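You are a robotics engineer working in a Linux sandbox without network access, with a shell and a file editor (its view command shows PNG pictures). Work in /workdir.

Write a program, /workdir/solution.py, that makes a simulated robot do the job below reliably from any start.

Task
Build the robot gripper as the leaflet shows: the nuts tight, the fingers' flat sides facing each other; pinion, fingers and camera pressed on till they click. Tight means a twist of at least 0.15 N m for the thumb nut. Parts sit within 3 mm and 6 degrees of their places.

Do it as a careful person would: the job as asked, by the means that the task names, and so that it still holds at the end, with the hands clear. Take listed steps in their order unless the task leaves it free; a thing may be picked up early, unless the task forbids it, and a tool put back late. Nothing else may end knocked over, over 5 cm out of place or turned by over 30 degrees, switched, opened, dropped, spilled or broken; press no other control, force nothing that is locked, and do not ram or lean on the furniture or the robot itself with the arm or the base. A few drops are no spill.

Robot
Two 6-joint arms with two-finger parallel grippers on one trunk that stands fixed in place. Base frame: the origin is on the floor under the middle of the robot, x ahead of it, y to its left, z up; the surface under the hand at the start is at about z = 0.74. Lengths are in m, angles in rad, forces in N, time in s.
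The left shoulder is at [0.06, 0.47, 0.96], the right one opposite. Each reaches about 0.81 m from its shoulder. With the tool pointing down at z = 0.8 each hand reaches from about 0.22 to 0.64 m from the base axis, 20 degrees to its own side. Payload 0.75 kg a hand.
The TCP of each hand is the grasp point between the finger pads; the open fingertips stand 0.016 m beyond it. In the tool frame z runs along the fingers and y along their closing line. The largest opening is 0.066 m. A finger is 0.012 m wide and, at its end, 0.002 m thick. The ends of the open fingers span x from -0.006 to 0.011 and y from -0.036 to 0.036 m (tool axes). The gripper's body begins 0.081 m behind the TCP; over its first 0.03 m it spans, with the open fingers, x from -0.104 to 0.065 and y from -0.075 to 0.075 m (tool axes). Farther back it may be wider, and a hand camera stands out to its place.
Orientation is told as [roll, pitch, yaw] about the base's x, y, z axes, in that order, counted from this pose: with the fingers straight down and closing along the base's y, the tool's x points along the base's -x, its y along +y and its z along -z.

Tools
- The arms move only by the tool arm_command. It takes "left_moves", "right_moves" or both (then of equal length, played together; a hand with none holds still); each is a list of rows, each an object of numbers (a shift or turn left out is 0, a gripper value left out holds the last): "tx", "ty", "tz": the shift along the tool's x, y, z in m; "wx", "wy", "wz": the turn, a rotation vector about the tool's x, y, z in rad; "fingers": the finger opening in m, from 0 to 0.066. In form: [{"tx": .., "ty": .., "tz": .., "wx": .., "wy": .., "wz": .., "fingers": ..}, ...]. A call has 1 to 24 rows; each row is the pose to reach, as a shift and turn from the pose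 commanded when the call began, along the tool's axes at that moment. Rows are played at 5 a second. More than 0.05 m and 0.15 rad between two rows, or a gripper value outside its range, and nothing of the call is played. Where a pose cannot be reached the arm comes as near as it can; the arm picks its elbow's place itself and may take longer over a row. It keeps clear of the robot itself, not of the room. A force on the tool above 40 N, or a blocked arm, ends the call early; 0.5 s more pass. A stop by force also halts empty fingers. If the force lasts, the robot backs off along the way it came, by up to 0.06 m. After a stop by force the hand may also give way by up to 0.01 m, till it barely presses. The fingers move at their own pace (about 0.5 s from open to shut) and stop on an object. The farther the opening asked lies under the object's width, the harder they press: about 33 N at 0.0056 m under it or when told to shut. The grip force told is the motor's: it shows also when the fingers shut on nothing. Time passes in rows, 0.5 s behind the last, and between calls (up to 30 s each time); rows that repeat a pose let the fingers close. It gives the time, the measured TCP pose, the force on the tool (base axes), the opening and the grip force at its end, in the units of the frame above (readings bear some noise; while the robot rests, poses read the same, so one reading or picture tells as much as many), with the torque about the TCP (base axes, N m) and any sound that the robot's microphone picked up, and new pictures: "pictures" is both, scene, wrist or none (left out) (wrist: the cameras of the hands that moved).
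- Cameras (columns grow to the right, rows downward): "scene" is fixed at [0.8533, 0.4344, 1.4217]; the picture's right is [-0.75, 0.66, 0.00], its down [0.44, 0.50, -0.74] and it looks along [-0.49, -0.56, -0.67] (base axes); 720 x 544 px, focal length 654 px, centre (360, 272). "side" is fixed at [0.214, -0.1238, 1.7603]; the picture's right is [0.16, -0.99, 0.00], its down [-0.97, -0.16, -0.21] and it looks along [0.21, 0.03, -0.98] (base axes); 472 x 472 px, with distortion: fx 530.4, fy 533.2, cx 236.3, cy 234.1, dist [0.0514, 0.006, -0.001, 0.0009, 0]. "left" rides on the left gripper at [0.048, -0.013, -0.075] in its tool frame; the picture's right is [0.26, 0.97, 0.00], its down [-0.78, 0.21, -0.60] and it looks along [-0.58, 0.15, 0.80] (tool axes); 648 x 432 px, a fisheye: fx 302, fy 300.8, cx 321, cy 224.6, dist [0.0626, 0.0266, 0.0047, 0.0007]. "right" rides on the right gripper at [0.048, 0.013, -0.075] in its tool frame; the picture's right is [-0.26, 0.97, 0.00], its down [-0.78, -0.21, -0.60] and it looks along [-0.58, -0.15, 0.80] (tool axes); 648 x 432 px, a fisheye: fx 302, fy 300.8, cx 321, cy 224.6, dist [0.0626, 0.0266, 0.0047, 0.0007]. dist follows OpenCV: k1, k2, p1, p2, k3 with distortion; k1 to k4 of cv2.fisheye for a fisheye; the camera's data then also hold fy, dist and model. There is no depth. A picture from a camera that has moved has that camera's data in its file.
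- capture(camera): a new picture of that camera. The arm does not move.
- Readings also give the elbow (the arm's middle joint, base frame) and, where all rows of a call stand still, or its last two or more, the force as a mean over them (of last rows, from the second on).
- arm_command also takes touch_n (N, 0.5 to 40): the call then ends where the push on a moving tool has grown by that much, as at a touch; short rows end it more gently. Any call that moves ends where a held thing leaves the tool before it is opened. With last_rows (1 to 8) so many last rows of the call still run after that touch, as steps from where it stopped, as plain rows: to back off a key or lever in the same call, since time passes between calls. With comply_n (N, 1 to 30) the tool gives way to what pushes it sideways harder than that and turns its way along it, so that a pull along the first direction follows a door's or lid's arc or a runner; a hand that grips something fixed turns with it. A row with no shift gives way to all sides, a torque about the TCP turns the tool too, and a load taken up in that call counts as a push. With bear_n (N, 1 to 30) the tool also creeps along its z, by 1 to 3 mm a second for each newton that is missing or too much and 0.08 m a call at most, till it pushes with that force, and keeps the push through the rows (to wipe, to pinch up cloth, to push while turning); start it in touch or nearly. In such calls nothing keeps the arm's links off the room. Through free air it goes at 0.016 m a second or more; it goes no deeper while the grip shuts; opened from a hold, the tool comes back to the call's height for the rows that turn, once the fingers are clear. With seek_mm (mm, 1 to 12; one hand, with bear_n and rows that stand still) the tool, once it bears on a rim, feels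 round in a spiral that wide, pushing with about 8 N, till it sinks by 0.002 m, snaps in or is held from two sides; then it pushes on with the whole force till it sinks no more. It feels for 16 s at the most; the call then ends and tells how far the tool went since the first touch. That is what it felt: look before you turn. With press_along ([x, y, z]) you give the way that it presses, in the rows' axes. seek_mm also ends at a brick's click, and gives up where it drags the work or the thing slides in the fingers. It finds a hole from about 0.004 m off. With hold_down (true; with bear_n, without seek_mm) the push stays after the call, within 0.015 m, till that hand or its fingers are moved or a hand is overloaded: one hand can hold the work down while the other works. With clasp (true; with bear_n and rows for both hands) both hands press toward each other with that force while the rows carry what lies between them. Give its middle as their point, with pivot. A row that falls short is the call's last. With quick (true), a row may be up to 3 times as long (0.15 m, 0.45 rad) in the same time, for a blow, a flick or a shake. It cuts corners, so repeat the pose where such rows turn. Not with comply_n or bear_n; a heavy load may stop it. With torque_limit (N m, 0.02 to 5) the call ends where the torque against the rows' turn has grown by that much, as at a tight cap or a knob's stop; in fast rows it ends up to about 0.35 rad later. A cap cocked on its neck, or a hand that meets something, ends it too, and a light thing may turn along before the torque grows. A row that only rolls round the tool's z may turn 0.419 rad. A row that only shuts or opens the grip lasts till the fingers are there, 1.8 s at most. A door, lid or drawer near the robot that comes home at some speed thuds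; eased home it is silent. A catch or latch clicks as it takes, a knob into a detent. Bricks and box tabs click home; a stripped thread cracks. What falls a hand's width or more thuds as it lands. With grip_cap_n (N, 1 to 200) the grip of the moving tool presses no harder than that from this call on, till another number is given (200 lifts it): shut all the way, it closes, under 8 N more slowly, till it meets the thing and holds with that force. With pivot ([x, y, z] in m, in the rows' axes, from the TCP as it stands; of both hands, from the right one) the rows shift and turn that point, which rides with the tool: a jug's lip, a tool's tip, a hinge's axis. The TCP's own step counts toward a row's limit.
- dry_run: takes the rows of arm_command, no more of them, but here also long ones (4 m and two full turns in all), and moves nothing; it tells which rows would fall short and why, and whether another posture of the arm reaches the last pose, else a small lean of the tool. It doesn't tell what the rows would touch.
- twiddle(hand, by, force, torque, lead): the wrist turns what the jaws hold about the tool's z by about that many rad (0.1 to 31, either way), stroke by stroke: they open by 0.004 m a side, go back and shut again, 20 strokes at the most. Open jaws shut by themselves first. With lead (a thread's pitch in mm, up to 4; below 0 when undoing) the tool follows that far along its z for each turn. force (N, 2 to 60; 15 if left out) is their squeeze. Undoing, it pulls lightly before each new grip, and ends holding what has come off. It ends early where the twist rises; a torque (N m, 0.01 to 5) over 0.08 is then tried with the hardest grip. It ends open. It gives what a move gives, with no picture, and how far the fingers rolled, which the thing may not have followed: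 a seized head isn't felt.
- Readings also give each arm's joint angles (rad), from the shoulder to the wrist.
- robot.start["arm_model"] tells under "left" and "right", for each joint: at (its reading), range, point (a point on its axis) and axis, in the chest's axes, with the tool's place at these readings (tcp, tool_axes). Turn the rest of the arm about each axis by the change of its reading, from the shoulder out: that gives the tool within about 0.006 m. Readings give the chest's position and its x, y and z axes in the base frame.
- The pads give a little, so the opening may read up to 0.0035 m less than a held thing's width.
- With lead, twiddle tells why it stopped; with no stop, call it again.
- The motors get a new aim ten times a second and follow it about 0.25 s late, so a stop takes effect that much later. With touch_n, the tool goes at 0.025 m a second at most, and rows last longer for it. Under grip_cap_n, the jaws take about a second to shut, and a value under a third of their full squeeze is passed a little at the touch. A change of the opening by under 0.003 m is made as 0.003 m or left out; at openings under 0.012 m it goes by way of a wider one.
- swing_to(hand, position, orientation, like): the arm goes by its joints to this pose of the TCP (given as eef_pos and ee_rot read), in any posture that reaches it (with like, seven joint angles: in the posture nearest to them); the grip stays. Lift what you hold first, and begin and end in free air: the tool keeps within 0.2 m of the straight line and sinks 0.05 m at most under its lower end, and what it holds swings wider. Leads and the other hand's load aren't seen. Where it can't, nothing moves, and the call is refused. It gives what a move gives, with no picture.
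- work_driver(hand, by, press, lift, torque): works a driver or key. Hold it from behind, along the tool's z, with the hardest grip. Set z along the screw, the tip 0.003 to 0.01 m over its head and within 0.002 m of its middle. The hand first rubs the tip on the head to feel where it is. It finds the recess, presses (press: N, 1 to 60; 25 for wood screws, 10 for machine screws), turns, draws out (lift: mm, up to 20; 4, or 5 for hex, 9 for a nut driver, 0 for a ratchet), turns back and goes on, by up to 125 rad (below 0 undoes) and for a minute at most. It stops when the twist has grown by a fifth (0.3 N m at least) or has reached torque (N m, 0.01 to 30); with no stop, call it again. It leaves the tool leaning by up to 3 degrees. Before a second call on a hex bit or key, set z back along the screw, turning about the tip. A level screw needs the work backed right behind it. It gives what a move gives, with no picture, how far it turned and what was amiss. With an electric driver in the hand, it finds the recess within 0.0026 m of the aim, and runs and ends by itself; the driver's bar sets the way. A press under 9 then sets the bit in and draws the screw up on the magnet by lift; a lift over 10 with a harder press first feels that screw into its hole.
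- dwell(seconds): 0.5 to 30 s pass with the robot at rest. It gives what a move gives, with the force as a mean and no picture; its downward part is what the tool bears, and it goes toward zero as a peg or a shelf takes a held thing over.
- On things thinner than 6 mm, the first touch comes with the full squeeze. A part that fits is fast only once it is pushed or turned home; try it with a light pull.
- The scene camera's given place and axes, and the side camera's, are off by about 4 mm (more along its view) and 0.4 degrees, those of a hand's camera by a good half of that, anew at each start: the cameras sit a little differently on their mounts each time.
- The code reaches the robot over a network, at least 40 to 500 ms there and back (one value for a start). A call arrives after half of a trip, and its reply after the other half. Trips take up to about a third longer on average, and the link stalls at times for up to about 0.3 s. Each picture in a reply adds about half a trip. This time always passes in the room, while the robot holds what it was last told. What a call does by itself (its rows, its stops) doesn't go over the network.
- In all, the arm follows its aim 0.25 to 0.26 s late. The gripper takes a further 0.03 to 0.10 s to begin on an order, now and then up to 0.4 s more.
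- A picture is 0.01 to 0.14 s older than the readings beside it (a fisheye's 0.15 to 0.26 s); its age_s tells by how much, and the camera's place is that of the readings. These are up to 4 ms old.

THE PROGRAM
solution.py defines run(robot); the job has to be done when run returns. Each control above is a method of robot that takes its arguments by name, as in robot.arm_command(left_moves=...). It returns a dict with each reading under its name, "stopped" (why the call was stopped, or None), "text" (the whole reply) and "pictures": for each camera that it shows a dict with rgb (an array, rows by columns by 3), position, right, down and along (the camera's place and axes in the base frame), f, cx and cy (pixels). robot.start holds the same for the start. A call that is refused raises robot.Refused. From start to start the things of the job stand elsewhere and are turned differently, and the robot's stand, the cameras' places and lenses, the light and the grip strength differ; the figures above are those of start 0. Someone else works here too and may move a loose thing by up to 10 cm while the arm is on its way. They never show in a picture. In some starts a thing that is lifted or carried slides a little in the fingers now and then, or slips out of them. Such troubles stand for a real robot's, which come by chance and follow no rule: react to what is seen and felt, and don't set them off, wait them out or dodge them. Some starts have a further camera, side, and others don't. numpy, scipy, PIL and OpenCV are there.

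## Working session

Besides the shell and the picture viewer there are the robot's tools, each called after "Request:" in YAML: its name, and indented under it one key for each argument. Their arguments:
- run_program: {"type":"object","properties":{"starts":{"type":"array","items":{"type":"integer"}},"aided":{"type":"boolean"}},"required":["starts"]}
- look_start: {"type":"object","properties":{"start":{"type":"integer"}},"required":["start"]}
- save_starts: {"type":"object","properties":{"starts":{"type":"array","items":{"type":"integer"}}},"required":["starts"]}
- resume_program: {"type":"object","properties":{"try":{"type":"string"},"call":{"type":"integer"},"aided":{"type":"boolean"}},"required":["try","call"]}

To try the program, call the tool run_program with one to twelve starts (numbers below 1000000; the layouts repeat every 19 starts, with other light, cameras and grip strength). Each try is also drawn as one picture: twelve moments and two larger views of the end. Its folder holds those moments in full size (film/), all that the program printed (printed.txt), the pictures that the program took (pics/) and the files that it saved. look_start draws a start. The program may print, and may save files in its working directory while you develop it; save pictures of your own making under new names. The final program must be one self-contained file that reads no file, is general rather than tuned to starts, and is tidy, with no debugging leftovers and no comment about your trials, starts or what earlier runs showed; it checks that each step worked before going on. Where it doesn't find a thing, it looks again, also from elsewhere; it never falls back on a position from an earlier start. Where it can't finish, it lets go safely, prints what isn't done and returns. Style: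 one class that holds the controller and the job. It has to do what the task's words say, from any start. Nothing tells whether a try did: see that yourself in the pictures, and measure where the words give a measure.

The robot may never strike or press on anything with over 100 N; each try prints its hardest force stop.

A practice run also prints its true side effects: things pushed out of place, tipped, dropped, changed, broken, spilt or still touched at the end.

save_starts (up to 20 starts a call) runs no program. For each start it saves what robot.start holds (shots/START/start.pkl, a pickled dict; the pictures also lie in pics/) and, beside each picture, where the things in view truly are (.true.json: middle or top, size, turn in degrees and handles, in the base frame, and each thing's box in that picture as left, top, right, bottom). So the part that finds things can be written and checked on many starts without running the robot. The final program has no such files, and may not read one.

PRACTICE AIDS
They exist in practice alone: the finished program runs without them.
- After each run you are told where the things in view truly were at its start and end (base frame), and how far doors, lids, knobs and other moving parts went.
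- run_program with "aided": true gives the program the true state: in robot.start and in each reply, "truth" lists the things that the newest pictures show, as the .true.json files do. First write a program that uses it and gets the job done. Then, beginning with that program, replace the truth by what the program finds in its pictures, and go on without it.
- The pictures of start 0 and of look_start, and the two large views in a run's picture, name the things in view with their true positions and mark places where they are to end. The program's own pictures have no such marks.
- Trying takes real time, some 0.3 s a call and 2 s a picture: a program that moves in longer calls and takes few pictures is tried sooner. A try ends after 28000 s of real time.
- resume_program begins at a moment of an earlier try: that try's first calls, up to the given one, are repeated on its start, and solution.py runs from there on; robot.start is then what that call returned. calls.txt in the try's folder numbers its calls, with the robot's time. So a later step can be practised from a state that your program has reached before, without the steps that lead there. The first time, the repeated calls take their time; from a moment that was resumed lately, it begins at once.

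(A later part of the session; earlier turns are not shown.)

```bash
cd /workdir; cat src/a_geo.py src/b_vision.py
```

```text
import itertools
from types import SimpleNamespace as Rec
import cv2
import numpy as np
from scipy.optimize import least_squares
from scipy.spatial import ConvexHull
from scipy.spatial.transform import Rotation

MM = 0.001
UP = np.array([0.0, 0.0, 1.0])


# ---------------------------------------------------------------- rigid motions

def unit(v):
    v = np.asarray(v, float)
    return v / (np.linalg.norm(v, axis=-1, keepdims=True) + 1e-12)


def turn(w):
    """Rotation matrix of a rotation vector."""
    return cv2.Rodrigues(np.array(w, float))[0]


def turn_vector(R):
    return Rotation.from_matrix(R).as_rotvec()


def angle_of(R):
    return float(np.arccos(np.clip((np.trace(R[:3, :3]) - 1) / 2, -1, 1)))


def rot_x(a):
    return turn([a, 0, 0])


def rot_y(a):
    return turn([0, a, 0])


def rot_z(a):
    return turn([0, 0, a])


def pose(R=None, p=None):
    M = np.eye(4)
    if R is not None:
        M[:3, :3] = R
    if p is not None:
        M[:3, 3] = p
    return M


def shift(p):
    return pose(None, p)


def inverse(M):
    return np.linalg.inv(M)


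def move(M, points):
    return np.asarray(points) @ M[:3, :3].T + M[:3, 3]


def twist(x):
    """Pose of a six-vector: shift, then rotation vector."""
    return pose(turn(x[3:6]), x[:3])


def twist_of(M):
    return np.r_[M[:3, 3], turn_vector(M[:3, :3])]


# ---------------------------------------------------------------- cameras

def lens_of(picture):
    return Rec(f=np.array([picture['f'], picture.get('fy', picture['f'])]),
               c=np.array([picture['cx'], picture['cy']]),
               k=np.array(picture.get('dist', np.zeros(5)), float),
               fisheye=picture.get('model') == 'fisheye')


def place_of(picture):
    u, _, vt = np.linalg.svd(np.array([picture['right'], picture['down'], picture['along']], float).T)
    return pose(u @ vt, picture['position'])


def project(lens, points):
    """Pixels of points given in the camera's axes."""
    x, y, z, k = points[..., 0], points[..., 1], points[..., 2], lens.k
    if lens.fisheye:
        r = np.hypot(x, y) + 1e-12
        t = np.arctan2(r, z)
        s = t * t
        g = t * (1 + s * (k[0] + s * (k[1] + s * (k[2] + s * k[3])))) / r
        return np.stack([x * g, y * g], -1) * lens.f + lens.c
    z = np.maximum(z, 1e-3)
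    x, y = x / z, y / z
    s = x * x + y * y
    g = 1 + s * (k[0] + s * (k[1] + s * k[4]))
    return np.stack([x * g + 2 * k[2] * x * y + k[3] * (s + 2 * x * x),
                     y * g + k[2] * (s + 2 * y * y) + 2 * k[3] * x * y], -1) * lens.f + lens.c


def rays(lens, pixels):
    """Unit rays, in the camera's axes, through pixels."""
    q, k = (np.asarray(pixels, float) - lens.c) / lens.f, lens.k
    if lens.fisheye:
        d = np.linalg.norm(q, axis=-1) + 1e-12
        t = d.copy()
        for _ in range(6):
            s = t * t
            t = t - ((t * (1 + s * (k[0] + s * (k[1] + s * (k[2] + s * k[3])))) - d)
                     / (1 + s * (3 * k[0] + s * (5 * k[1] + s * (7 * k[2] + s * 9 * k[3])))))
        return np.concatenate([q * (np.sin(t) / d)[..., None], np.cos(t)[..., None]], -1)
    v = np.concatenate([q, np.ones(q.shape[:-1] + (1,))], -1)
    for _ in range(6):
        v[..., :2] += q - (project(lens, v) - lens.c) / lens.f
    return unit(v)


def pixel_jacobian(lens, points):
    """Pixels, and their derivatives by the points (n, 2, 3)."""
    px = project(lens, points)
    return px, np.stack([(project(lens, points + 1e-6 * e) - px) * 1e6 for e in np.eye(3)], -1)


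def sample(image, px):
    """Bilinear samples of an image at an (n, m, 2) array of pixels."""
    return cv2.remap(image, px.astype(np.float32), None, cv2.INTER_LINEAR, borderMode=cv2.BORDER_REPLICATE)


# ---------------------------------------------------------------- shapes (given in mm, kept in m)

def outline(x0, x1, y0, y1, z, r=0.0):
    """A rectangle at height z, with corners rounded by r."""
    corners = [(x1 - r, y1 - r), (x0 + r, y1 - r), (x0 + r, y0 + r), (x1 - r, y0 + r)]
    arc = np.linspace(0, np.pi / 2, 5) if r else [0.0]
    return np.array([(x + r * np.cos(a + i * np.pi / 2), y + r * np.sin(a + i * np.pi / 2), z)
                     for i, (x, y) in enumerate(corners) for a in arc])


def circle(x, y, z, r, n=24):
    a = np.arange(n) * 2 * np.pi / n
    r = r * 2 / (1 + np.cos(np.pi / n))
    return np.stack([x + r * np.cos(a), y + r * np.sin(a), np.full(n, float(z))], -1)


def block(x0, x1, y0, y1, z0, z1, r=0.0):
    return outline(x0, x1, y0, y1, z0, r), outline(x0, x1, y0, y1, z1, r)


def rod(x, y, r, z0, z1, r1=None):
    return circle(x, y, z0, r), circle(x, y, z1, r if r1 is None else r1)


def frame(outer, inner, z0, z1):
    """Four walls between two rectangles (x0, x1, y0, y1)."""
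    (a, b, c, d), (e, f, g, h) = outer, inner
    return [block(a, e, c, d, z0, z1), block(f, b, c, d, z0, z1),
            block(a, b, c, g, z0, z1), block(a, b, h, d, z0, z1)]


def depth_in(shape, points):
    """How far points lie inside a shape; outside, minus a lower bound of their distance."""
    h = points @ shape.normals.T - shape.offsets
    return -np.maximum.reduceat(h, shape.starts, axis=-1).min(-1)


def make_shape(solids, rings=(), step=1.0):
    """A body of convex solids (bottom and top polygon each), with points along all its edges.

    rings are rims of holes: (polygon, sign of the z normal of the face they lie in)."""
    vertices, normals, offsets, starts, edges = [], [], [], [], []
    for low, high in solids:
        n, first = len(low), len(vertices)
        vertices += [*low, *high]
        side = unit(np.cross(np.roll(low, -1, 0) - low + np.roll(high, -1, 0) - high,
                             high - low + np.roll(high - low, -1, 0)))
        starts.append(len(normals))
        normals += [*side, -UP, UP]
        offsets += [*(side * low).sum(1), -low[0, 2], high[0, 2]]
        for i in range(n):
            j = (i + 1) % n
            edges += [(first + i, first + j, side[i], -UP, 0), (first + n + i, first + n + j, side[i], UP, 0),
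                      (first + i, first + n + i, side[i], side[i - 1], int(side[i] @ side[i - 1] > 0.9))]
    for ring, sign in rings:
        n, first = len(ring), len(vertices)
        vertices += [*ring]
        edges += [(first + i, first + (i + 1) % n, sign * UP, sign * UP, 2) for i in range(n)]
    V = np.array(vertices) * MM
    shape = Rec(corners=np.vstack([np.vstack(s) for s in solids]) * MM, normals=np.array(normals),
                offsets=np.array(offsets) * MM, starts=np.array(starts))
    ends = np.cumsum([0] + [2 * len(low) for low, _ in solids])
    shape.slices = [slice(i, j) for i, j in zip(ends, ends[1:])]
    low, high = shape.corners.min(0), shape.corners.max(0)
    shape.low, shape.high = low, high
    shape.middle, shape.radius = (low + high) / 2, np.linalg.norm(high - low) / 2
    a, b, n1, n2, kind = (np.array(column) for column in zip(*edges))
    count = np.maximum(1, np.round(np.linalg.norm(V[b] - V[a], axis=1) / (step * MM))).astype(int)
    edge = np.repeat(np.arange(len(a)), count)
    along = np.concatenate([(np.arange(c) + 0.5) / c for c in count])[:, None]
    a, b, n1, n2, kind = a[edge], b[edge], n1[edge], n2[edge], kind[edge]
    P = V[a] * (1 - along) + V[b] * along
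    inside = sum(depth_in(shape, P + 0.05 * MM * (i * n1 + j * n2)) > 0 for i in (-1, 1) for j in (-1, 1))
    keep = (kind == 2) | np.where(kind == 1, depth_in(shape, P + 0.05 * MM * (n1 + n2)) < 0, inside % 2 == 1)
    keep[np.setdiff1d(np.flatnonzero(keep), np.flatnonzero(keep)[
        np.unique(np.round(P[keep] / (0.3 * step * MM)), axis=0, return_index=True)[1]])] = False
    shape.points, shape.tangents = P[keep], unit(V[b] - V[a])[keep]
    shape.n1, shape.n2, shape.kind, shape.edge = n1[keep], n2[keep], kind[keep], edge[keep]
    shape.convex = (inside == 1)[keep] | (shape.kind == 1)
    return shape


def blocked(shape, eye, points, skin=0.15 * MM):
    """Which points the shape hides from the eye (all in the shape's axes)."""
    d = points - eye
    out = np.zeros(len(points), bool)
    to_middle = shape.middle - eye
    near = np.linalg.norm(np.cross(unit(d), to_middle), axis=1) < shape.radius + abs(skin)
    if near.any():
        slope = (d[near] @ shape.normals.T).astype(np.float32)
        slope[np.abs(slope) < 1e-9] = 1e-9
        t = (shape.offsets - skin - shape.normals @ eye).astype(np.float32) / slope
        enter = np.maximum.reduceat(np.where(slope < 0, t, np.float32(0)), shape.starts, axis=1)
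        leave = np.minimum.reduceat(np.where(slope > 0, t, np.float32(1)), shape.starts, axis=1)
        out[near] = (enter < leave).any(1)
    return out
from a_geo import *


# ---------------------------------------------------------------- pictures

MAT_COLOUR = np.array([150, 180, 205], np.float32)


def make_view(picture):
    """A picture with its lens and place; covers are (shape, pose in the camera's axes, margin) of what hides it."""
    image = cv2.GaussianBlur(np.asarray(picture['rgb']).astype(np.float32), (0, 0), 0.7)
    return Rec(image=image, lens=lens_of(picture), camera=place_of(picture), gain=np.ones(3, np.float32),
               covers=[], arm=None)


def in_picture(view, points):
    """Pixels of points given in the camera's axes, and which of them lie in the picture."""
    px = project(view.lens, points)
    h, w = view.image.shape[:2]
    inside = (points[..., 2] > 0.01) & (px > 3).all(-1) & (px < (w - 4, h - 4)).all(-1)
    if view.lens.fisheye:
        inside &= np.linalg.norm(px - view.lens.c, axis=-1) < 0.54 * w
    return px, inside


def likeness(rgb, colour):
    """From -1 to 1: how well balanced pixels match one of the kit's colours."""
    logs = np.log(rgb + 8)
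    u, v, light = logs[..., 0] - logs[..., 1], logs[..., 2] - logs[..., 1], rgb.max(-1)
    tests = {
        'red': lambda: [(u - 0.55) / 0.25, (v + 0.55) / 0.2],
        'blue': lambda: [(v - 0.4) / 0.12],
        'yellow': lambda: [(-v - 0.9 * u - 0.32) / 0.1, (0.36 - 0.15 * v - u) / 0.08],
        'orange': lambda: [(u - 0.34 + 0.15 * v) / 0.08, (-v - 0.35) / 0.15],
        'black': lambda: [(np.maximum(58, 118 - 190 * np.abs(u - v)) - light) / 15, (0.4 - np.abs(u)) / 0.1],
        'grey': lambda: [(np.clip(300 - 1300 * np.abs(u - v + 0.04), 58, 165) - light) / 15, (0.3 - np.abs(u)) / 0.1],
        'white': lambda: [(light - 90) / 20, (u - v + 0.14) / 0.07, (0.28 - u + v) / 0.07],
        'mat': lambda: [(light - 100) / 20, (v - u - 0.17) / 0.06, (0.55 - v + u) / 0.1],
    }
    return np.clip(np.minimum.reduce(tests[colour]()), -1, 1).astype(np.float32)


def seen_edges(view, shape, M, covers):
    """Indices of the edge points that a view shows of a shape at M; poses are in the camera's axes."""
    eye = inverse(M)[:3, 3]
    d = unit(eye - shape.points)
    f1, f2 = (d * shape.n1).sum(1), (d * shape.n2).sum(1)
    facing = np.where(shape.kind == 1, f1 * f2 < 0, np.maximum(f1, f2) > 0.03)
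    i = np.flatnonzero(facing | ~shape.convex & (shape.kind == 0))
    i = i[in_picture(view, move(M, shape.points[i]))[1]]
    for other, N, margin in covers:
        back = inverse(N)
        i = i[~blocked(other, back[:3, 3], move(back @ M, shape.points[i]), -margin)]
    return i[~blocked(shape, eye, shape.points[i])]


def contour_sides(shape, eye, i):
    """For edge points on a shape's contour the direction out of it, for the others zero."""
    across = unit(np.cross(shape.tangents[i], shape.points[i] - eye))
    hit = [blocked(shape, eye, eye + 3 * (shape.points[i] + s * 0.5 * MM * across - eye), 0) for s in (-1, 1)]
    return across * (hit[0].astype(float) - hit[1])[:, None]


def edge_lines(view, points, tangents):
    """Pixels of edge points (camera's axes), the edges' normals there, and the pixels gained along them per metre."""
    px, J = pixel_jacobian(view.lens, points)
    t = unit(np.einsum('nij,nj->ni', J, tangents))
    normal = np.stack([-t[:, 1], t[:, 0]], -1)
    return px, normal, np.einsum('ni,nij->nj', normal, J)


def edge_offsets(view, px, normal, edge, sigma):
    """For each point the offset of the picture's likeliest edge along its normal, and that edge's strength."""
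    reach = np.ceil(2.5 * sigma)
    s = np.arange(-reach - 1, reach + 1.01, 0.5)
    colours = sample(view.image, px[:, None] + normal[:, None] * s[None, :, None]) * view.gain
    level = colours.mean(-1)[:, 2:-2]
    colours = (colours / 128) ** 1.4 * 91
    slope = colours[:, 2:] - colours[:, :-2]
    total, count = slope.copy(), np.ones(len(px))
    for k in (1, 2):
        same = edge[k:] == edge[:-k]
        total[k:][same] += slope[:-k][same]
        total[:-k][same] += slope[k:][same]
        count[k:] += same
        count[:-k] += same
    g = np.sqrt((total ** 2).sum(-1)) / count[:, None]
    left, mid, right, s = g[:, :-2], g[:, 1:-1], g[:, 2:], s[2:-2]
    strength = mid ** 2 / (mid ** 2 + 0.4 * (level + 10) * (level / 128 + 0.01) ** 0.8)
    merit = np.where((mid >= left) & (mid > right), strength * np.exp(-0.5 * (s / sigma) ** 2), 0)
    rows, best = np.arange(len(px)), merit.argmax(1)
    a, b, c = left[rows, best], mid[rows, best], right[rows, best]
    offset = s[best] + 0.25 * np.clip((c - a) / np.maximum(2 * b - a - c, 1e-6), -1, 1)
    return offset, np.where(merit[rows, best] > 0, strength[rows, best], 0)


def colour_offsets(view, px, outward, colour, sigma):
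    """For each contour point the offset outward at which the colour ends, and how sharply it does."""
    reach = int(np.ceil(2 * sigma))
    s = np.arange(-reach - 3, reach + 3.01)
    like = likeness(sample(view.image, px[:, None] + outward[:, None] * s[None, :, None]) * view.gain, colour)
    step = (like[:, :-5] + like[:, 1:-4] + like[:, 2:-3] - like[:, 3:-2] - like[:, 4:-1] - like[:, 5:]) / 6
    s = s[2:-3] + 0.5
    best = (step * np.exp(-0.25 * (s / sigma) ** 2)).argmax(1)
    return s[best], np.clip(step[np.arange(len(px)), best], 0, 1)


def nudged(M, x, about):
    """A pose shifted by x[:3] and turned by x[3:] about a point."""
    R = turn(x[3:])
    return pose(R, about + x[:3] - R @ about) @ M


def fit(bodies, M, sights, spread, sigmas, colour=None, others=()):
    """Refine the pose M of a rigid group of (shape, pose) on the edges in some (view, camera pose).

    spread: how far M may be off, in shift and turn. sigmas: search widths in pixels, round by round;
    with a colour, those over 2 go by that colour's contour. others: (shape, pose) that may stand in front."""
    start, middle = M, move(bodies[0][1], bodies[0][0].middle)
    prior = np.diag(1 / np.asarray(spread, float) ** 2)
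    seen, known, support, count = [], np.zeros((6, 6)), 0.0, 0
    for round_, sigma in enumerate(sigmas):
        if round_ % 3 == 0:
            seen = [piece for view, camera in sights for piece in seen_pieces(bodies, M, view, camera, others, colour)]
        about = move(M, middle)
        known, pull, support, count = np.zeros((6, 6)), np.zeros(6), 0.0, 0
        for view, camera, points, tangents, edge, outward in seen:
            to_camera = inverse(camera) @ M
            px, normal, gain = edge_lines(view, move(to_camera, points), tangents @ to_camera[:3, :3].T)
            if colour and sigma > 2:
                side = np.sign((gain * (outward @ to_camera[:3, :3].T)).sum(1))
                offset, weight = colour_offsets(view, px, normal * side[:, None], colour, sigma)
                offset, weight = offset * side, weight * side ** 2
            else:
                offset, weight = edge_offsets(view, px, normal, edge, sigma)
            support += (weight * np.exp(-0.5 * (offset / 0.7) ** 2)).sum()
            count += len(px)
            weight = weight / (1 + (offset / (0.6 * sigma)) ** 2) / max(2, sigma) ** 2 * 2
            gain = gain @ camera[:3, :3].T
            J = np.hstack([gain, np.cross(move(M, points) - about, gain)])
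            known += J.T @ (J * weight[:, None])
            pull += J.T @ (weight * offset)
        gone = np.r_[about - move(start, middle), turn_vector(M[:3, :3] @ start[:3, :3].T)]
        M = nudged(M, np.linalg.solve(known + prior, pull - prior @ gone), about)
    return Rec(pose=M, known=known, support=support / (count + 10), count=count)


def seen_pieces(bodies, M, view, camera, others, colour):
    """The edge points that a view shows of each body of a group, in the group's axes."""
    back = inverse(camera)
    placed = [(shape, back @ M @ N, 0.3 * MM) for shape, N in bodies]
    front = view.covers + [(shape, back @ N, MM) for shape, N in others]
    for k, (shape, N) in enumerate(bodies):
        i = seen_edges(view, shape, placed[k][1], front + placed[:k] + placed[k + 1:])
        if len(i):
            outward = contour_sides(shape, inverse(placed[k][1])[:3, 3], i) @ N[:3, :3].T if colour else None
            yield view, camera, move(N, shape.points[i]), shape.tangents[i] @ N[:3, :3].T, shape.edge[i], outward


def paint(canvas, shape, M, focal, value=1, grow=0):
    """Draw the silhouette of a shape at M into the middle of a pinhole picture."""
    points = move(M, shape.corners)
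    px = points[:, :2] / np.maximum(points[:, 2:], 0.004) * focal + (len(canvas) - 1) / 2
    px = np.clip(px * 16, -3e5, 3e5).astype(np.int32)
    for solid in shape.slices:
        if points[solid, 2].max() > 0.004:
            hull = cv2.convexHull(px[solid])
            cv2.fillConvexPoly(canvas, hull, value, cv2.LINE_8, 4)
            if grow:
                cv2.polylines(canvas, [hull], True, value, 2 * grow, cv2.LINE_8, 4)
    return canvas


def make_patch(view, camera, point, half, size, others=()):
    """A square pinhole picture round a point, half metres to each side, with a mask of what is not hidden."""
    target = move(inverse(camera), point)
    along = unit(target)
    right = unit(np.cross([0, 1, 0], along))
    axes = pose(np.stack([right, np.cross(along, right), along], 1))
    focal = (size - 1) / 2 * np.linalg.norm(target) / half
    steps = (np.arange(size) - (size - 1) / 2) / focal
    grid = np.stack([*np.meshgrid(steps, steps), np.ones((size, size))], -1)
    px, inside = in_picture(view, grid @ axes[:3, :3].T)
    hidden = np.zeros((size, size), np.uint8)
    for shape, N, _ in view.covers:
        paint(hidden, shape, inverse(axes) @ N, focal, grow=1)
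    for shape, N in others:
        paint(hidden, shape, inverse(camera @ axes) @ N, focal)
    return Rec(rgb=sample(view.image, px) * view.gain, free=inside & (hidden == 0), focal=focal, camera=camera @ axes)


def stencil(shape, M, focal, size):
    """A shape's silhouette and a narrow band round it."""
    inner = paint(np.zeros((size, size), np.uint8), shape, M, focal)
    inner = cv2.erode(inner, np.ones((2, 2), np.uint8), anchor=(0, 0)) | cv2.erode(inner, np.ones((2, 2), np.uint8))
    return inner.astype(np.float32), (cv2.dilate(inner, np.ones((7, 7), np.uint8)) - inner).astype(np.float32)


def match_outlines(patch, colour, shape, poses, size):
    """Slide the silhouette of each pose over a patch; gives (contrast, pose turned to its best place)."""
    like = likeness(patch.rgb, colour) * patch.free
    eye, back, found = patch.camera[:3, 3], inverse(patch.camera), []
    for M in poses:
        inner, band = stencil(shape, back @ M, patch.focal, size)
        weights = inner / (inner.sum() + 1) - band / (band.sum() + 1)
        _, best, _, place = cv2.minMaxLoc(cv2.matchTemplate(like, weights, cv2.TM_CCORR))
        off = (np.array(place) - (len(like) - size) / 2) / patch.focal
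        middle = move(M, shape.middle)
        ray = patch.camera[:3, :3] @ np.r_[off, 1]
        found.append((best / 2, M, eye + unit(ray) * np.linalg.norm(middle - eye) - middle))
    return sorted(found, key=lambda item: -item[0])


def contrast(view, camera, shape, M, colour, others=()):
    """From -1 to 1, how well a shape at M fills a blot of its colour; and how much of it is in sight."""
    patch = make_patch(view, camera, move(M, shape.middle), 1.25 * shape.radius, 96, others)
    inner, band = stencil(shape, inverse(patch.camera) @ M, patch.focal, 96)
    like, inner_seen, band_seen = likeness(patch.rgb, colour), inner * patch.free, band * patch.free
    return Rec(inside=(like * inner_seen).sum() / (inner_seen.sum() + 5), seen=inner_seen.sum() / (inner.sum() + 1),
               outside=(like * band_seen).sum() / (band_seen.sum() + 5))
```

```bash
cd /workdir; cat src/c_arm.py src/d_kit.py
```

```text
from b_vision import *


# ---------------------------------------------------------------- the arm

UPPER_ARM, FOREARM, HAND = 0.30594, 0.3, 0.1998
FLANGE = np.array([[0, 0, 1], [0, 1, 0], [-1, 0, 0]], float)
DOWN = np.diag([-1.0, 1.0, -1.0])
WIDEST = 0.066
PADS = np.array([2.5, 0, 12]) * MM
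SAG = np.array([0, -6, 0, 0, 0, 0]) * MM
FRICTION = np.array([2, 14, 7, 4, 4, 3]) * MM
STIFFNESS = np.array([50, 265, 227, 78, 40, 10.0])


def spins(axis, angles):
    """Rotation matrices about a coordinate axis for an array of angles."""
    i, j = (axis + 1) % 3, (axis + 2) % 3
    R = np.zeros(np.shape(angles) + (3, 3))
    R[..., axis, axis] = 1
    R[..., i, i] = R[..., j, j] = np.cos(angles)
    R[..., j, i] = np.sin(angles)
    R[..., i, j] = -R[..., j, i]
    return R


def forward(shoulder, q):
    """Tool poses for joint angles (..., 6)."""
    upper = spins(2, q[..., 0]) @ spins(1, q[..., 1])
    fore = upper @ spins(1, q[..., 2])
    hand = fore @ spins(0, q[..., 3]) @ spins(1, q[..., 4]) @ spins(0, q[..., 5])
    M = np.zeros(q.shape[:-1] + (4, 4))
    M[..., :3, :3] = hand @ FLANGE
    M[..., :3, 3] = shoulder + UPPER_ARM * upper[..., 0] + FOREARM * fore[..., 0] + HAND * hand[..., 0]
    M[..., 3, 3] = 1
    return M


def backward(shoulder, M):
    """Joint angles for tool poses (..., 4, 4); beyond its reach the arm comes out straight."""
    w = M[..., :3, 3] - HAND * M[..., :3, 2] - shoulder
    d = np.linalg.norm(w, axis=-1)
    waist = np.arctan2(w[..., 1], w[..., 0])
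    elbow = np.arccos(np.clip((d * d - UPPER_ARM ** 2 - FOREARM ** 2) / (2 * UPPER_ARM * FOREARM), -1, 1))
    lift = -np.arcsin(w[..., 2] / d) - np.arctan2(FOREARM * np.sin(elbow), UPPER_ARM + FOREARM * np.cos(elbow))
    W = spins(1, -lift - elbow) @ spins(2, -waist) @ M[..., :3, :3] @ FLANGE.T
    return np.stack([waist, lift, elbow, np.arctan2(W[..., 1, 0], -W[..., 2, 0]),
                     np.arccos(np.clip(W[..., 0, 0], -1, 1)), np.arctan2(W[..., 0, 1], W[..., 0, 2])], -1)


def jacobian(shoulder, q, point):
    """Shift of a point that rides with the tool, and the tool's turn, per radian of each joint."""
    M = forward(shoulder, q + np.vstack([np.zeros(6), 1e-6 * np.eye(6)]))
    D = (M[1:] @ inverse(M[0]) - np.eye(4)) * 1e6
    return np.vstack([(D @ np.r_[point, 1])[:, :3].T, D[:, 2, 1], D[:, 0, 2], D[:, 1, 0]])


def strain(arm, q):
    """A cost of postures that grows toward the arm's limits and is infinite beyond them."""
    elbow, bend, rolls = q[..., 2], q[..., 4], np.abs(q - arm.zero)[..., [3, 5]]
    allowed = ((elbow > 0.3) & (elbow < 2.6) & (bend > 0.2) & (bend < 2.0) & (rolls[..., 0] < 2.0)
               & (rolls[..., 1] < 2.92) & (np.abs(q[..., 0]) < 1.6))
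    cost = (np.maximum(0, 0.7 - elbow) * 2.5) ** 2 + (np.maximum(0, 0.6 - bend) * 2.5) ** 2
    return np.where(allowed, cost + np.maximum(0, rolls[..., 1] - 2.5) ** 2, np.inf)


def read_pose(reply, name):
    return pose(Rotation.from_euler('xyz', reply[name + '_ee_rot']).as_matrix() @ DOWN, reply[name + '_eef_pos'])


JAW = make_shape([(outline(-21, 20, 5.4, 24, -38), outline(-1.7, 7.8, 0, 2, 16.3)),
                  (outline(-26, 28, 6.6, 27, -47), outline(-21, 21.5, 5.4, 26, -38)),
                  (outline(-29, 26, 7.5, 28, -60), outline(-26, 28, 6.6, 27, -47)),
                  block(-30, 20, 7.5, 28, -81, -60)], step=2)
PALM = make_shape([block(-32, 32, -75, 75, -130, -81), block(30, 65, -35, 35, -130, -78),
                   (outline(-112, -30, -26, 26, -130), outline(-104, -30, -26, 26, -92))], step=8)
JAW_EDGES = (np.array([[(-2.05, 0.11, 16.6), (-23.08, 5.89, -42.53)], [(-1.23, -0.04, 17.3), (5.06, 0.12, 17.64)],
                       [(7.77, 2.14, 18.47), (16.78, 19.98, -24.94)], [(2.03, 2.06, -0.98), (8.7, 5.53, -35.36)],
                       [(8.68, 6.01, -40.6), (14.56, 7.1, -47.03)], [(-5.43, 7.29, -54.61), (12.2, 7.73, -54.46)],
                       [(0.2, 2.4, -4.48), (-15.78, 6.73, -49.56)]]) + (0.15, 0, -1.15)) * MM


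def jaw_poses(opening):
    return [pose(np.diag([1.0, s, 1.0]), [0, s * opening / 2, 0]) for s in (1, -1)]


def fit_mount(views, told):
    """The hand camera's pose in the tool's axes, from the edges of the open fingers in its pictures."""
    along = np.linspace(0, 1, 14)[:, None, None]
    line = (JAW_EDGES[:, 0] * (1 - along) + JAW_EDGES[:, 1] * along).transpose(1, 0, 2).reshape(-1, 3)
    way = np.repeat(unit(JAW_EDGES[:, 1] - JAW_EDGES[:, 0]), 14, 0)
    points = np.vstack([move(N, line) for N in jaw_poses(WIDEST)])
    tangents = np.vstack([way @ N[:3, :3].T for N in jaw_poses(WIDEST)])
    edge, prior = np.arange(len(points)) // 14, np.diag(1 / np.repeat([0.003, 0.003], 3) ** 2)
    best = None
    for guess in itertools.product((0, 0.004, -0.004), repeat=3):
        x = np.r_[guess, 0, 0, 0]
        for sigma in (10, 7, 5, 4, 3, 2, 1.5, 1, 1):
            back = inverse(told @ twist(x))
            P, known, pull, support = move(back, points), prior.copy(), -prior @ x, 0
            for view in views:
                px, normal, gain = edge_lines(view, P, tangents @ back[:3, :3].T)
                offset, weight = edge_offsets(view, px, normal, edge, sigma)
                weight = (weight ** (4 if sigma > 3 else 1)) * in_picture(view, P)[1] / (1 + (offset / (0.6 * sigma)) ** 2)
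                J = -np.hstack([gain, np.cross(P, gain)])
                known += J.T @ (J * weight[:, None]) / len(views)
                pull += J.T @ (weight * offset) / len(views)
                support += weight.mean() / len(views)
            x = x + np.linalg.solve(known, pull)
        if best is None or support > best.support:
            best = Rec(pose=told @ twist(x), known=known, support=support)
    return best
from c_arm import *


# ---------------------------------------------------------------- the kit

MAT_TOP, MAT_THICKNESS = 0.75, 0.01
MAT_LOW, MAT_HIGH, LEAFLET_FOOT = np.array([-0.185, -0.36]), np.array([0.115, 0.36]), 0.145
WORK_LOW, WORK_HIGH = np.array([-0.21, -0.46]), np.array([LEAFLET_FOOT, 0.46])
RAIL_TOP = 0.012
STUDS = [(x, y) for x in (22.5, -22.5) for y in (62, -62)]
X, Y = np.eye(3)[:2]
REGRIP = 1.5


def base_shape():
    solids = [block(-30, 30, -74, 74, 0, 6, 4), block(-62, -29, -16, 16, 0, 6)]
    solids += frame((-15.4, 15.4, -36.9, 14.9), (-12.4, 12.4, -33.9, 11.9), 6, 18)
    solids += frame((-57.1, -40.8, -10.2, 10.2), (-53.2, -44.7, -6.25, 6.25), 6, 20)
    solids += [rod(x, y, 6, 6, 42) for x, y in STUDS]
    red = make_shape(solids, step=1.5)
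    for x, y in STUDS:
        a, b = np.sign([x, y])
        solids += [rod(x, y, 2.9, 42, 67.4), rod(x, y, 2.9, 67.4, 68.4, 2),
                   block(*sorted([a * 30.4, a * 38.4]), *sorted([b * 56.4, b * 74.4]), 0, 8),
                   block(*sorted([a * 12.4, a * 38.4]), *sorted([b * 74.4, b * 82.4]), 0, 8)]
    return make_shape(solids, step=1.5), red


def fixture_shapes():
    """What is fixed on the mat: two rails and a socket that stand up, two plates and a label that lie flat."""
    return (make_shape([block(30, 106, y - 4, y + 4, 0, 12) for y in (180, 260)], step=3),
            make_shape([block(-24, -6, 309, 331, 0, 14)], step=3),
            make_shape([block(-127, -111, y - 11, y + 11, 0, 1) for y in (-152, -262)] + [block(-180, -162, -67, 67, 0, 0.5)], step=5))


def part_shapes():
    rim = outline(-30, 30, -74, 74, 0, 4)
    ends = [np.vstack([rim[:10], [[-30, 52, 0], [30, 52, 0]]]), np.vstack([rim[10:], [[30, -52, 0], [-30, -52, 0]]])]
    track = [block(-30, 30, -74, 74, 0, 4, 4), block(17.3, 30, -53, 53, 4, 15), block(-30, -17.3, -53, 53, 4, 15),
             block(-9, 9, -53, 53, 4, 8)] + [(e + [0, 0, 4], e + [0, 0, 15]) for e in ends]
    track_holes = [(circle(x, y, z, 3.4), s) for x, y in STUDS for z, s in ((15, 1), (0, -1))]
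    return {
        'servo': make_shape([block(-11.9, 11.9, -22.4, 22.4, 0, 33.9, 1), rod(0, 11, 4, 33.9, 45), rod(0, 11, 2.9, 45, 50.6)],
                            [(circle(x, y, 34.2, 1.5, 12), 1) for x in (9, -9) for y in (19.5, -19.5)]),
        'track': make_shape(track, track_holes + [(circle(0, 0, 8, 5.3), 1), (circle(0, 0, 0, 5.3), -1)], 1.5),
        'pinion': make_shape([rod(0, 0, 10.35, 0, 6.6), rod(0, 0, 6.35, 6.6, 15.8)], [(circle(0, 0, 0, 3.15), -1)]),
        'rack': make_shape([block(9.3, 17, 0, 62, 0, 10), block(-8, 9.3, 0, 20, 4, 10), block(-8, 8, 0, 20, 10, 18),
                            block(-3.8, 3.8, 5.2, 14.8, 18, 29)]),
        'keeper': make_shape([block(-7.5, 7.5, -74, 74, 0, 4, 3.5)],
                             [(circle(0, y, z, 3.4), s) for y in (62, -62) for z, s in ((4, 1), (0, -1))], 1.5),
        'nut': make_shape([rod(0, 0, 10.7, 4, 16), rod(0, 0, 6.5, 0, 4)],
                          [(circle(0, 0, 16, 3.1), 1), (circle(0, 0, 0, 3.1), -1)]),
        'finger': make_shape([block(-8, 8, -9, 9, 0, 11.8), (outline(-8, 8, -9, 9, 11.8), outline(-8, 8, -9, -0.1, 48)),
                              block(-5.45, 5.45, -6.9, -2.1, 48, 64.8)], [(outline(-4, 4, -5, 5, 0), -1)]),
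        'pad': make_shape([block(-8.8, 8.8, -5.8, 5.8, 0.1, 21.8)]),
        'camera': make_shape([block(-10.75, 10.75, -12.8, 12.8, 11.5, 34.3, 1.2), block(-4, 4, -6, 6, 0, 11.5),
                              rod(0, 0, 6.9, 34.3, 42.9)], [(circle(0, 0, 42.9, 4.6), 1)]),
    }


def all_round(height, width, cost):
    return [((0, 0, height), rot_z(a) @ X, width, cost) for a in np.arange(12) * np.pi / 12]


def make_kit():
    """Each kind of part: its colour, its count, the turns that leave it alike, and its holds (point, line, width, cost)."""
    half, full = [np.eye(3), rot_z(np.pi)], [rot_z(a) for a in np.arange(24) * np.pi / 12]
    kinds = [
        Rec(name='servo', colour='black', count=1, alike=half[:1],
            holds=[((0, y, 23), X, 24, abs(y) / 40) for y in (-10, 0, 10)] + [((0, 0, 23), Y, 45, 0.1)]),
        Rec(name='track', colour='white', count=1, alike=half,
            holds=[((0, y, 8), X, 60, (y / 40) ** 2) for y in (-40, -20, 0, 20, 40)]),
        Rec(name='pinion', colour='orange', count=1, alike=full, holds=all_round(13, 13, 0) + all_round(5.5, 20, 0.5)),
        Rec(name='rack', colour='blue', count=2, alike=half[:1],
            holds=[((0, 10, 13), Y, 20, 0), ((0, 10, 16), X, 16, 0.3), ((0, 10, 24), X, 7.6, 0.5), ((0, 10, 24), Y, 9.6, 0.5)]),
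        Rec(name='keeper', colour='white', count=2, alike=half + [rot_x(np.pi), rot_y(np.pi)],
            holds=[((0, y, z), X, 15, (y / 40) ** 2 + c) for y in (-48, -15, 0, 15, 48) for z, c in ((4.5, 0), (-0.5, 0), (5.5, 0.3), (-1.5, 0.3))]),
        Rec(name='nut', colour='yellow', count=4, alike=full, holds=all_round(10, 21.5, 0)),
        Rec(name='finger', colour='red', count=2, alike=half[:1],
            holds=[((0, -3, z), X, 16, abs(z - 25) / 50) for z in (15, 25, 35)]),
        Rec(name='pad', colour='black', count=2, alike=half, holds=[((0, 0, 11), X, 18, 0), ((0, 0, 11), Y, 12, 0.2)]),
        Rec(name='camera', colour='grey', count=1, alike=half, holds=[((0, 0, 22), Y, 26, 0), ((0, 0, 22), X, 22, 0)]),
    ]
    shapes, solid = part_shapes(), {'pinion': make_shape([rod(0, 0, 9, 0, 2), rod(0, 0, 6, 2, 16)])}
    for kind in kinds:
        kind.shape = shapes[kind.name]
        kind.round = len(kind.alike) == len(full)
        kind.alike = np.array([pose(R, kind.shape.middle - R @ kind.shape.middle) for R in kind.alike])
        kind.rests = distinct(kind, resting_ups(solid.get(kind.name, kind.shape)), 0.1)
        kind.stands = kind.rests[:1] + [up for up in kind.rests[1:] if steadiness(kind.shape, up) > 0.2 or kind.round and abs(up[2]) < 0.3]
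        kind.upright = 8 if kind.name == 'nut' else 1.5
        kind.leans = distinct(kind, spread_directions(110), 0.22)
        kind.edge_count = mean_edge_count(kind.shape)
        kind.grips = None
    return {kind.name: kind for kind in kinds}


def mean_edge_count(shape):
    """How many edge points a picture of a shape shows on average."""
    counts = []
    for way in spread_directions(12):
        f1, f2 = shape.n1 @ way, shape.n2 @ way
        facing = np.where(shape.kind == 1, f1 * f2 < 0, np.maximum(f1, f2) > 0.03)
        counts.append((~blocked(shape, shape.middle + way, shape.points[facing])).sum())
    return np.mean(counts)


def spread_directions(n):
    z, a = 1 - (2 * np.arange(n) + 1) / n, np.arange(n) * np.pi * (3 - np.sqrt(5))
    return np.stack([np.sqrt(1 - z * z) * np.cos(a), np.sqrt(1 - z * z) * np.sin(a), z], -1)


def centre_of(shape):
    cloud = np.stack(np.meshgrid(*np.linspace(shape.low, shape.high, 25)[1::2].T), -1).reshape(-1, 3)
    return cloud[depth_in(shape, cloud) > 0].mean(0)


def resting_ups(shape):
    """The directions, in a shape's axes, that point up when it rests on a level surface."""
    centre = centre_of(shape)
    faces = np.unique(ConvexHull(shape.corners).equations.round(6), axis=0)
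    heights = -(faces[:, :3] @ centre + faces[:, 3])
    feet = centre + faces[:, :3] * heights[:, None]
    stable = (feet @ faces[:, :3].T + faces[:, 3]).max(1) < 1e-6
    return -faces[stable, :3][np.argsort(faces[stable, 2])]


def steadiness(shape, up):
    """The tangent of the tilt that topples a shape from a rest."""
    corners = shape.corners @ turn_onto(up, UP).T
    centre = turn_onto(up, UP) @ centre_of(shape)
    feet = corners[corners[:, 2] < corners[:, 2].min() + 0.05 * MM, :2]
    if len(feet) < 3:
        return 0
    sides = ConvexHull(feet, qhull_options='QJ').equations
    return -(sides[:, :2] @ centre[:2] + sides[:, 2]).max() / (centre[2] - corners[:, 2].min())


def distinct(kind, ups, angle):
    kept = []
    for up in ups:
        if all((kind.alike[:, :3, :3] @ up @ other).max() < np.cos(angle) for other in kept):
            kept.append(up)
    return kept


def turn_onto(a, b):
    """The shortest rotation that takes direction a to direction b."""
    axis = np.cross(a, b)
    if np.linalg.norm(axis) < 1e-6:
        return np.eye(3) if a @ b > 0 else turn(np.pi * unit(np.cross(a, X if abs(a[0]) < 0.9 else Y)))
    return turn(unit(axis) * np.arctan2(np.linalg.norm(axis), a @ b))


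def laid(shape, R, xy, floor):
    """The pose of a shape turned by R, with its middle over xy, that just touches a floor."""
    return pose(R, np.r_[xy - (R @ shape.middle)[:2], floor - (shape.corners @ R[2]).min()])


def postures(kind, ups, steps):
    """Rotations that bring each of these directions up, at so many headings; of alike ones only one."""
    out = []
    for up in ups:
        same = int((kind.alike[:, :3, :3] @ up @ up > 0.9999).sum())
        out += [rot_z(2 * np.pi * i / steps) @ turn_onto(up, UP) for i in range(max(1, steps // same))]
    return out


def distance_between(a, A, b, B, reach=0.02):
    """The distance between two shapes at poses A and B (negative inside each other), counted up to a reach."""
    least = reach
    if np.linalg.norm(move(A, a.middle) - move(B, b.middle)) < a.radius + b.radius + reach:
        D = inverse(A) @ B
        for shape, points in ((a, move(D, b.points)), (b, move(inverse(D), a.points))):
            points = points[((points > shape.low - least) & (points < shape.high + least)).all(1)]
            if len(points):
                least = min(least, -depth_in(shape, points).max())
    return least


def grips_of(kind):
    """All ways to hold a part: the tool's pose in the part's axes, the part's width there, and a cost."""
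    if kind.grips is None:
        found = []
        for point, line, width, cost in kind.holds:
            point, width = np.array(point) * MM, width * MM
            for sign, a in itertools.product((1, -1), np.radians(np.arange(0, 360, 7.5))):
                z = turn(line * a) @ -UP
                R = np.stack([np.cross(sign * line, z), sign * line, z], 1)
                found.append((pose(R, point - R @ PADS), width, cost))
        if not kind.round:
            found = [g for g in found if distance_between(PALM, g[0], kind.shape, np.eye(4)) > 3 * MM and all(
                distance_between(JAW, g[0] @ N, kind.shape, np.eye(4), 0.002) > 0.3 * MM for N in jaw_poses(g[1] + 2 * MM))]
        kind.grips = Rec(poses=np.array([g[0] for g in found]), widths=np.array([g[1] for g in found]),
                         costs=np.array([g[2] for g in found]))
    return kind.grips


def unlike(kind, A, B):
    """The angle between two poses of a part, short of the turns that leave it alike."""
    traces = np.einsum('ij,nji->n', A[:3, :3].T @ B[:3, :3], kind.alike[:, :3, :3])
    return float(np.arccos(np.clip((traces.max() - 1) / 2, -1, 1)))


def steps_of_leaflet():
    """The leaflet's steps: the kind of part, its pose in the base's axes and how deep it goes on, in mm."""
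    half = rot_z(np.pi)
    steps = [('servo', None, (0, -11, 6), 12), ('track', None, (0, 0, 42), 26.4), ('pinion', None, (0, 0, 51), 5.6),
             ('rack', None, (0, -42, 46), 11), ('rack', half, (0, 42, 46), 11),
             ('keeper', None, (22.5, 0, 57), 11.4), ('keeper', None, (-22.5, 0, 57), 11.4)]
    steps += [('nut', None, (x, y, 61), 7.4) for x, y in STUDS]
    steps += [('finger', half, (0, -32, 64), 11), ('finger', None, (0, 32, 64), 11),
              ('pad', None, (0, -27.5, 112), 17), ('pad', None, (0, 27.5, 112), 17), ('camera', None, (-49, 0, 8.5), 11.5)]
    return [Rec(name=name, place=pose(R, np.array(p) * MM), depth=depth * MM) for name, R, p, depth in steps]
```

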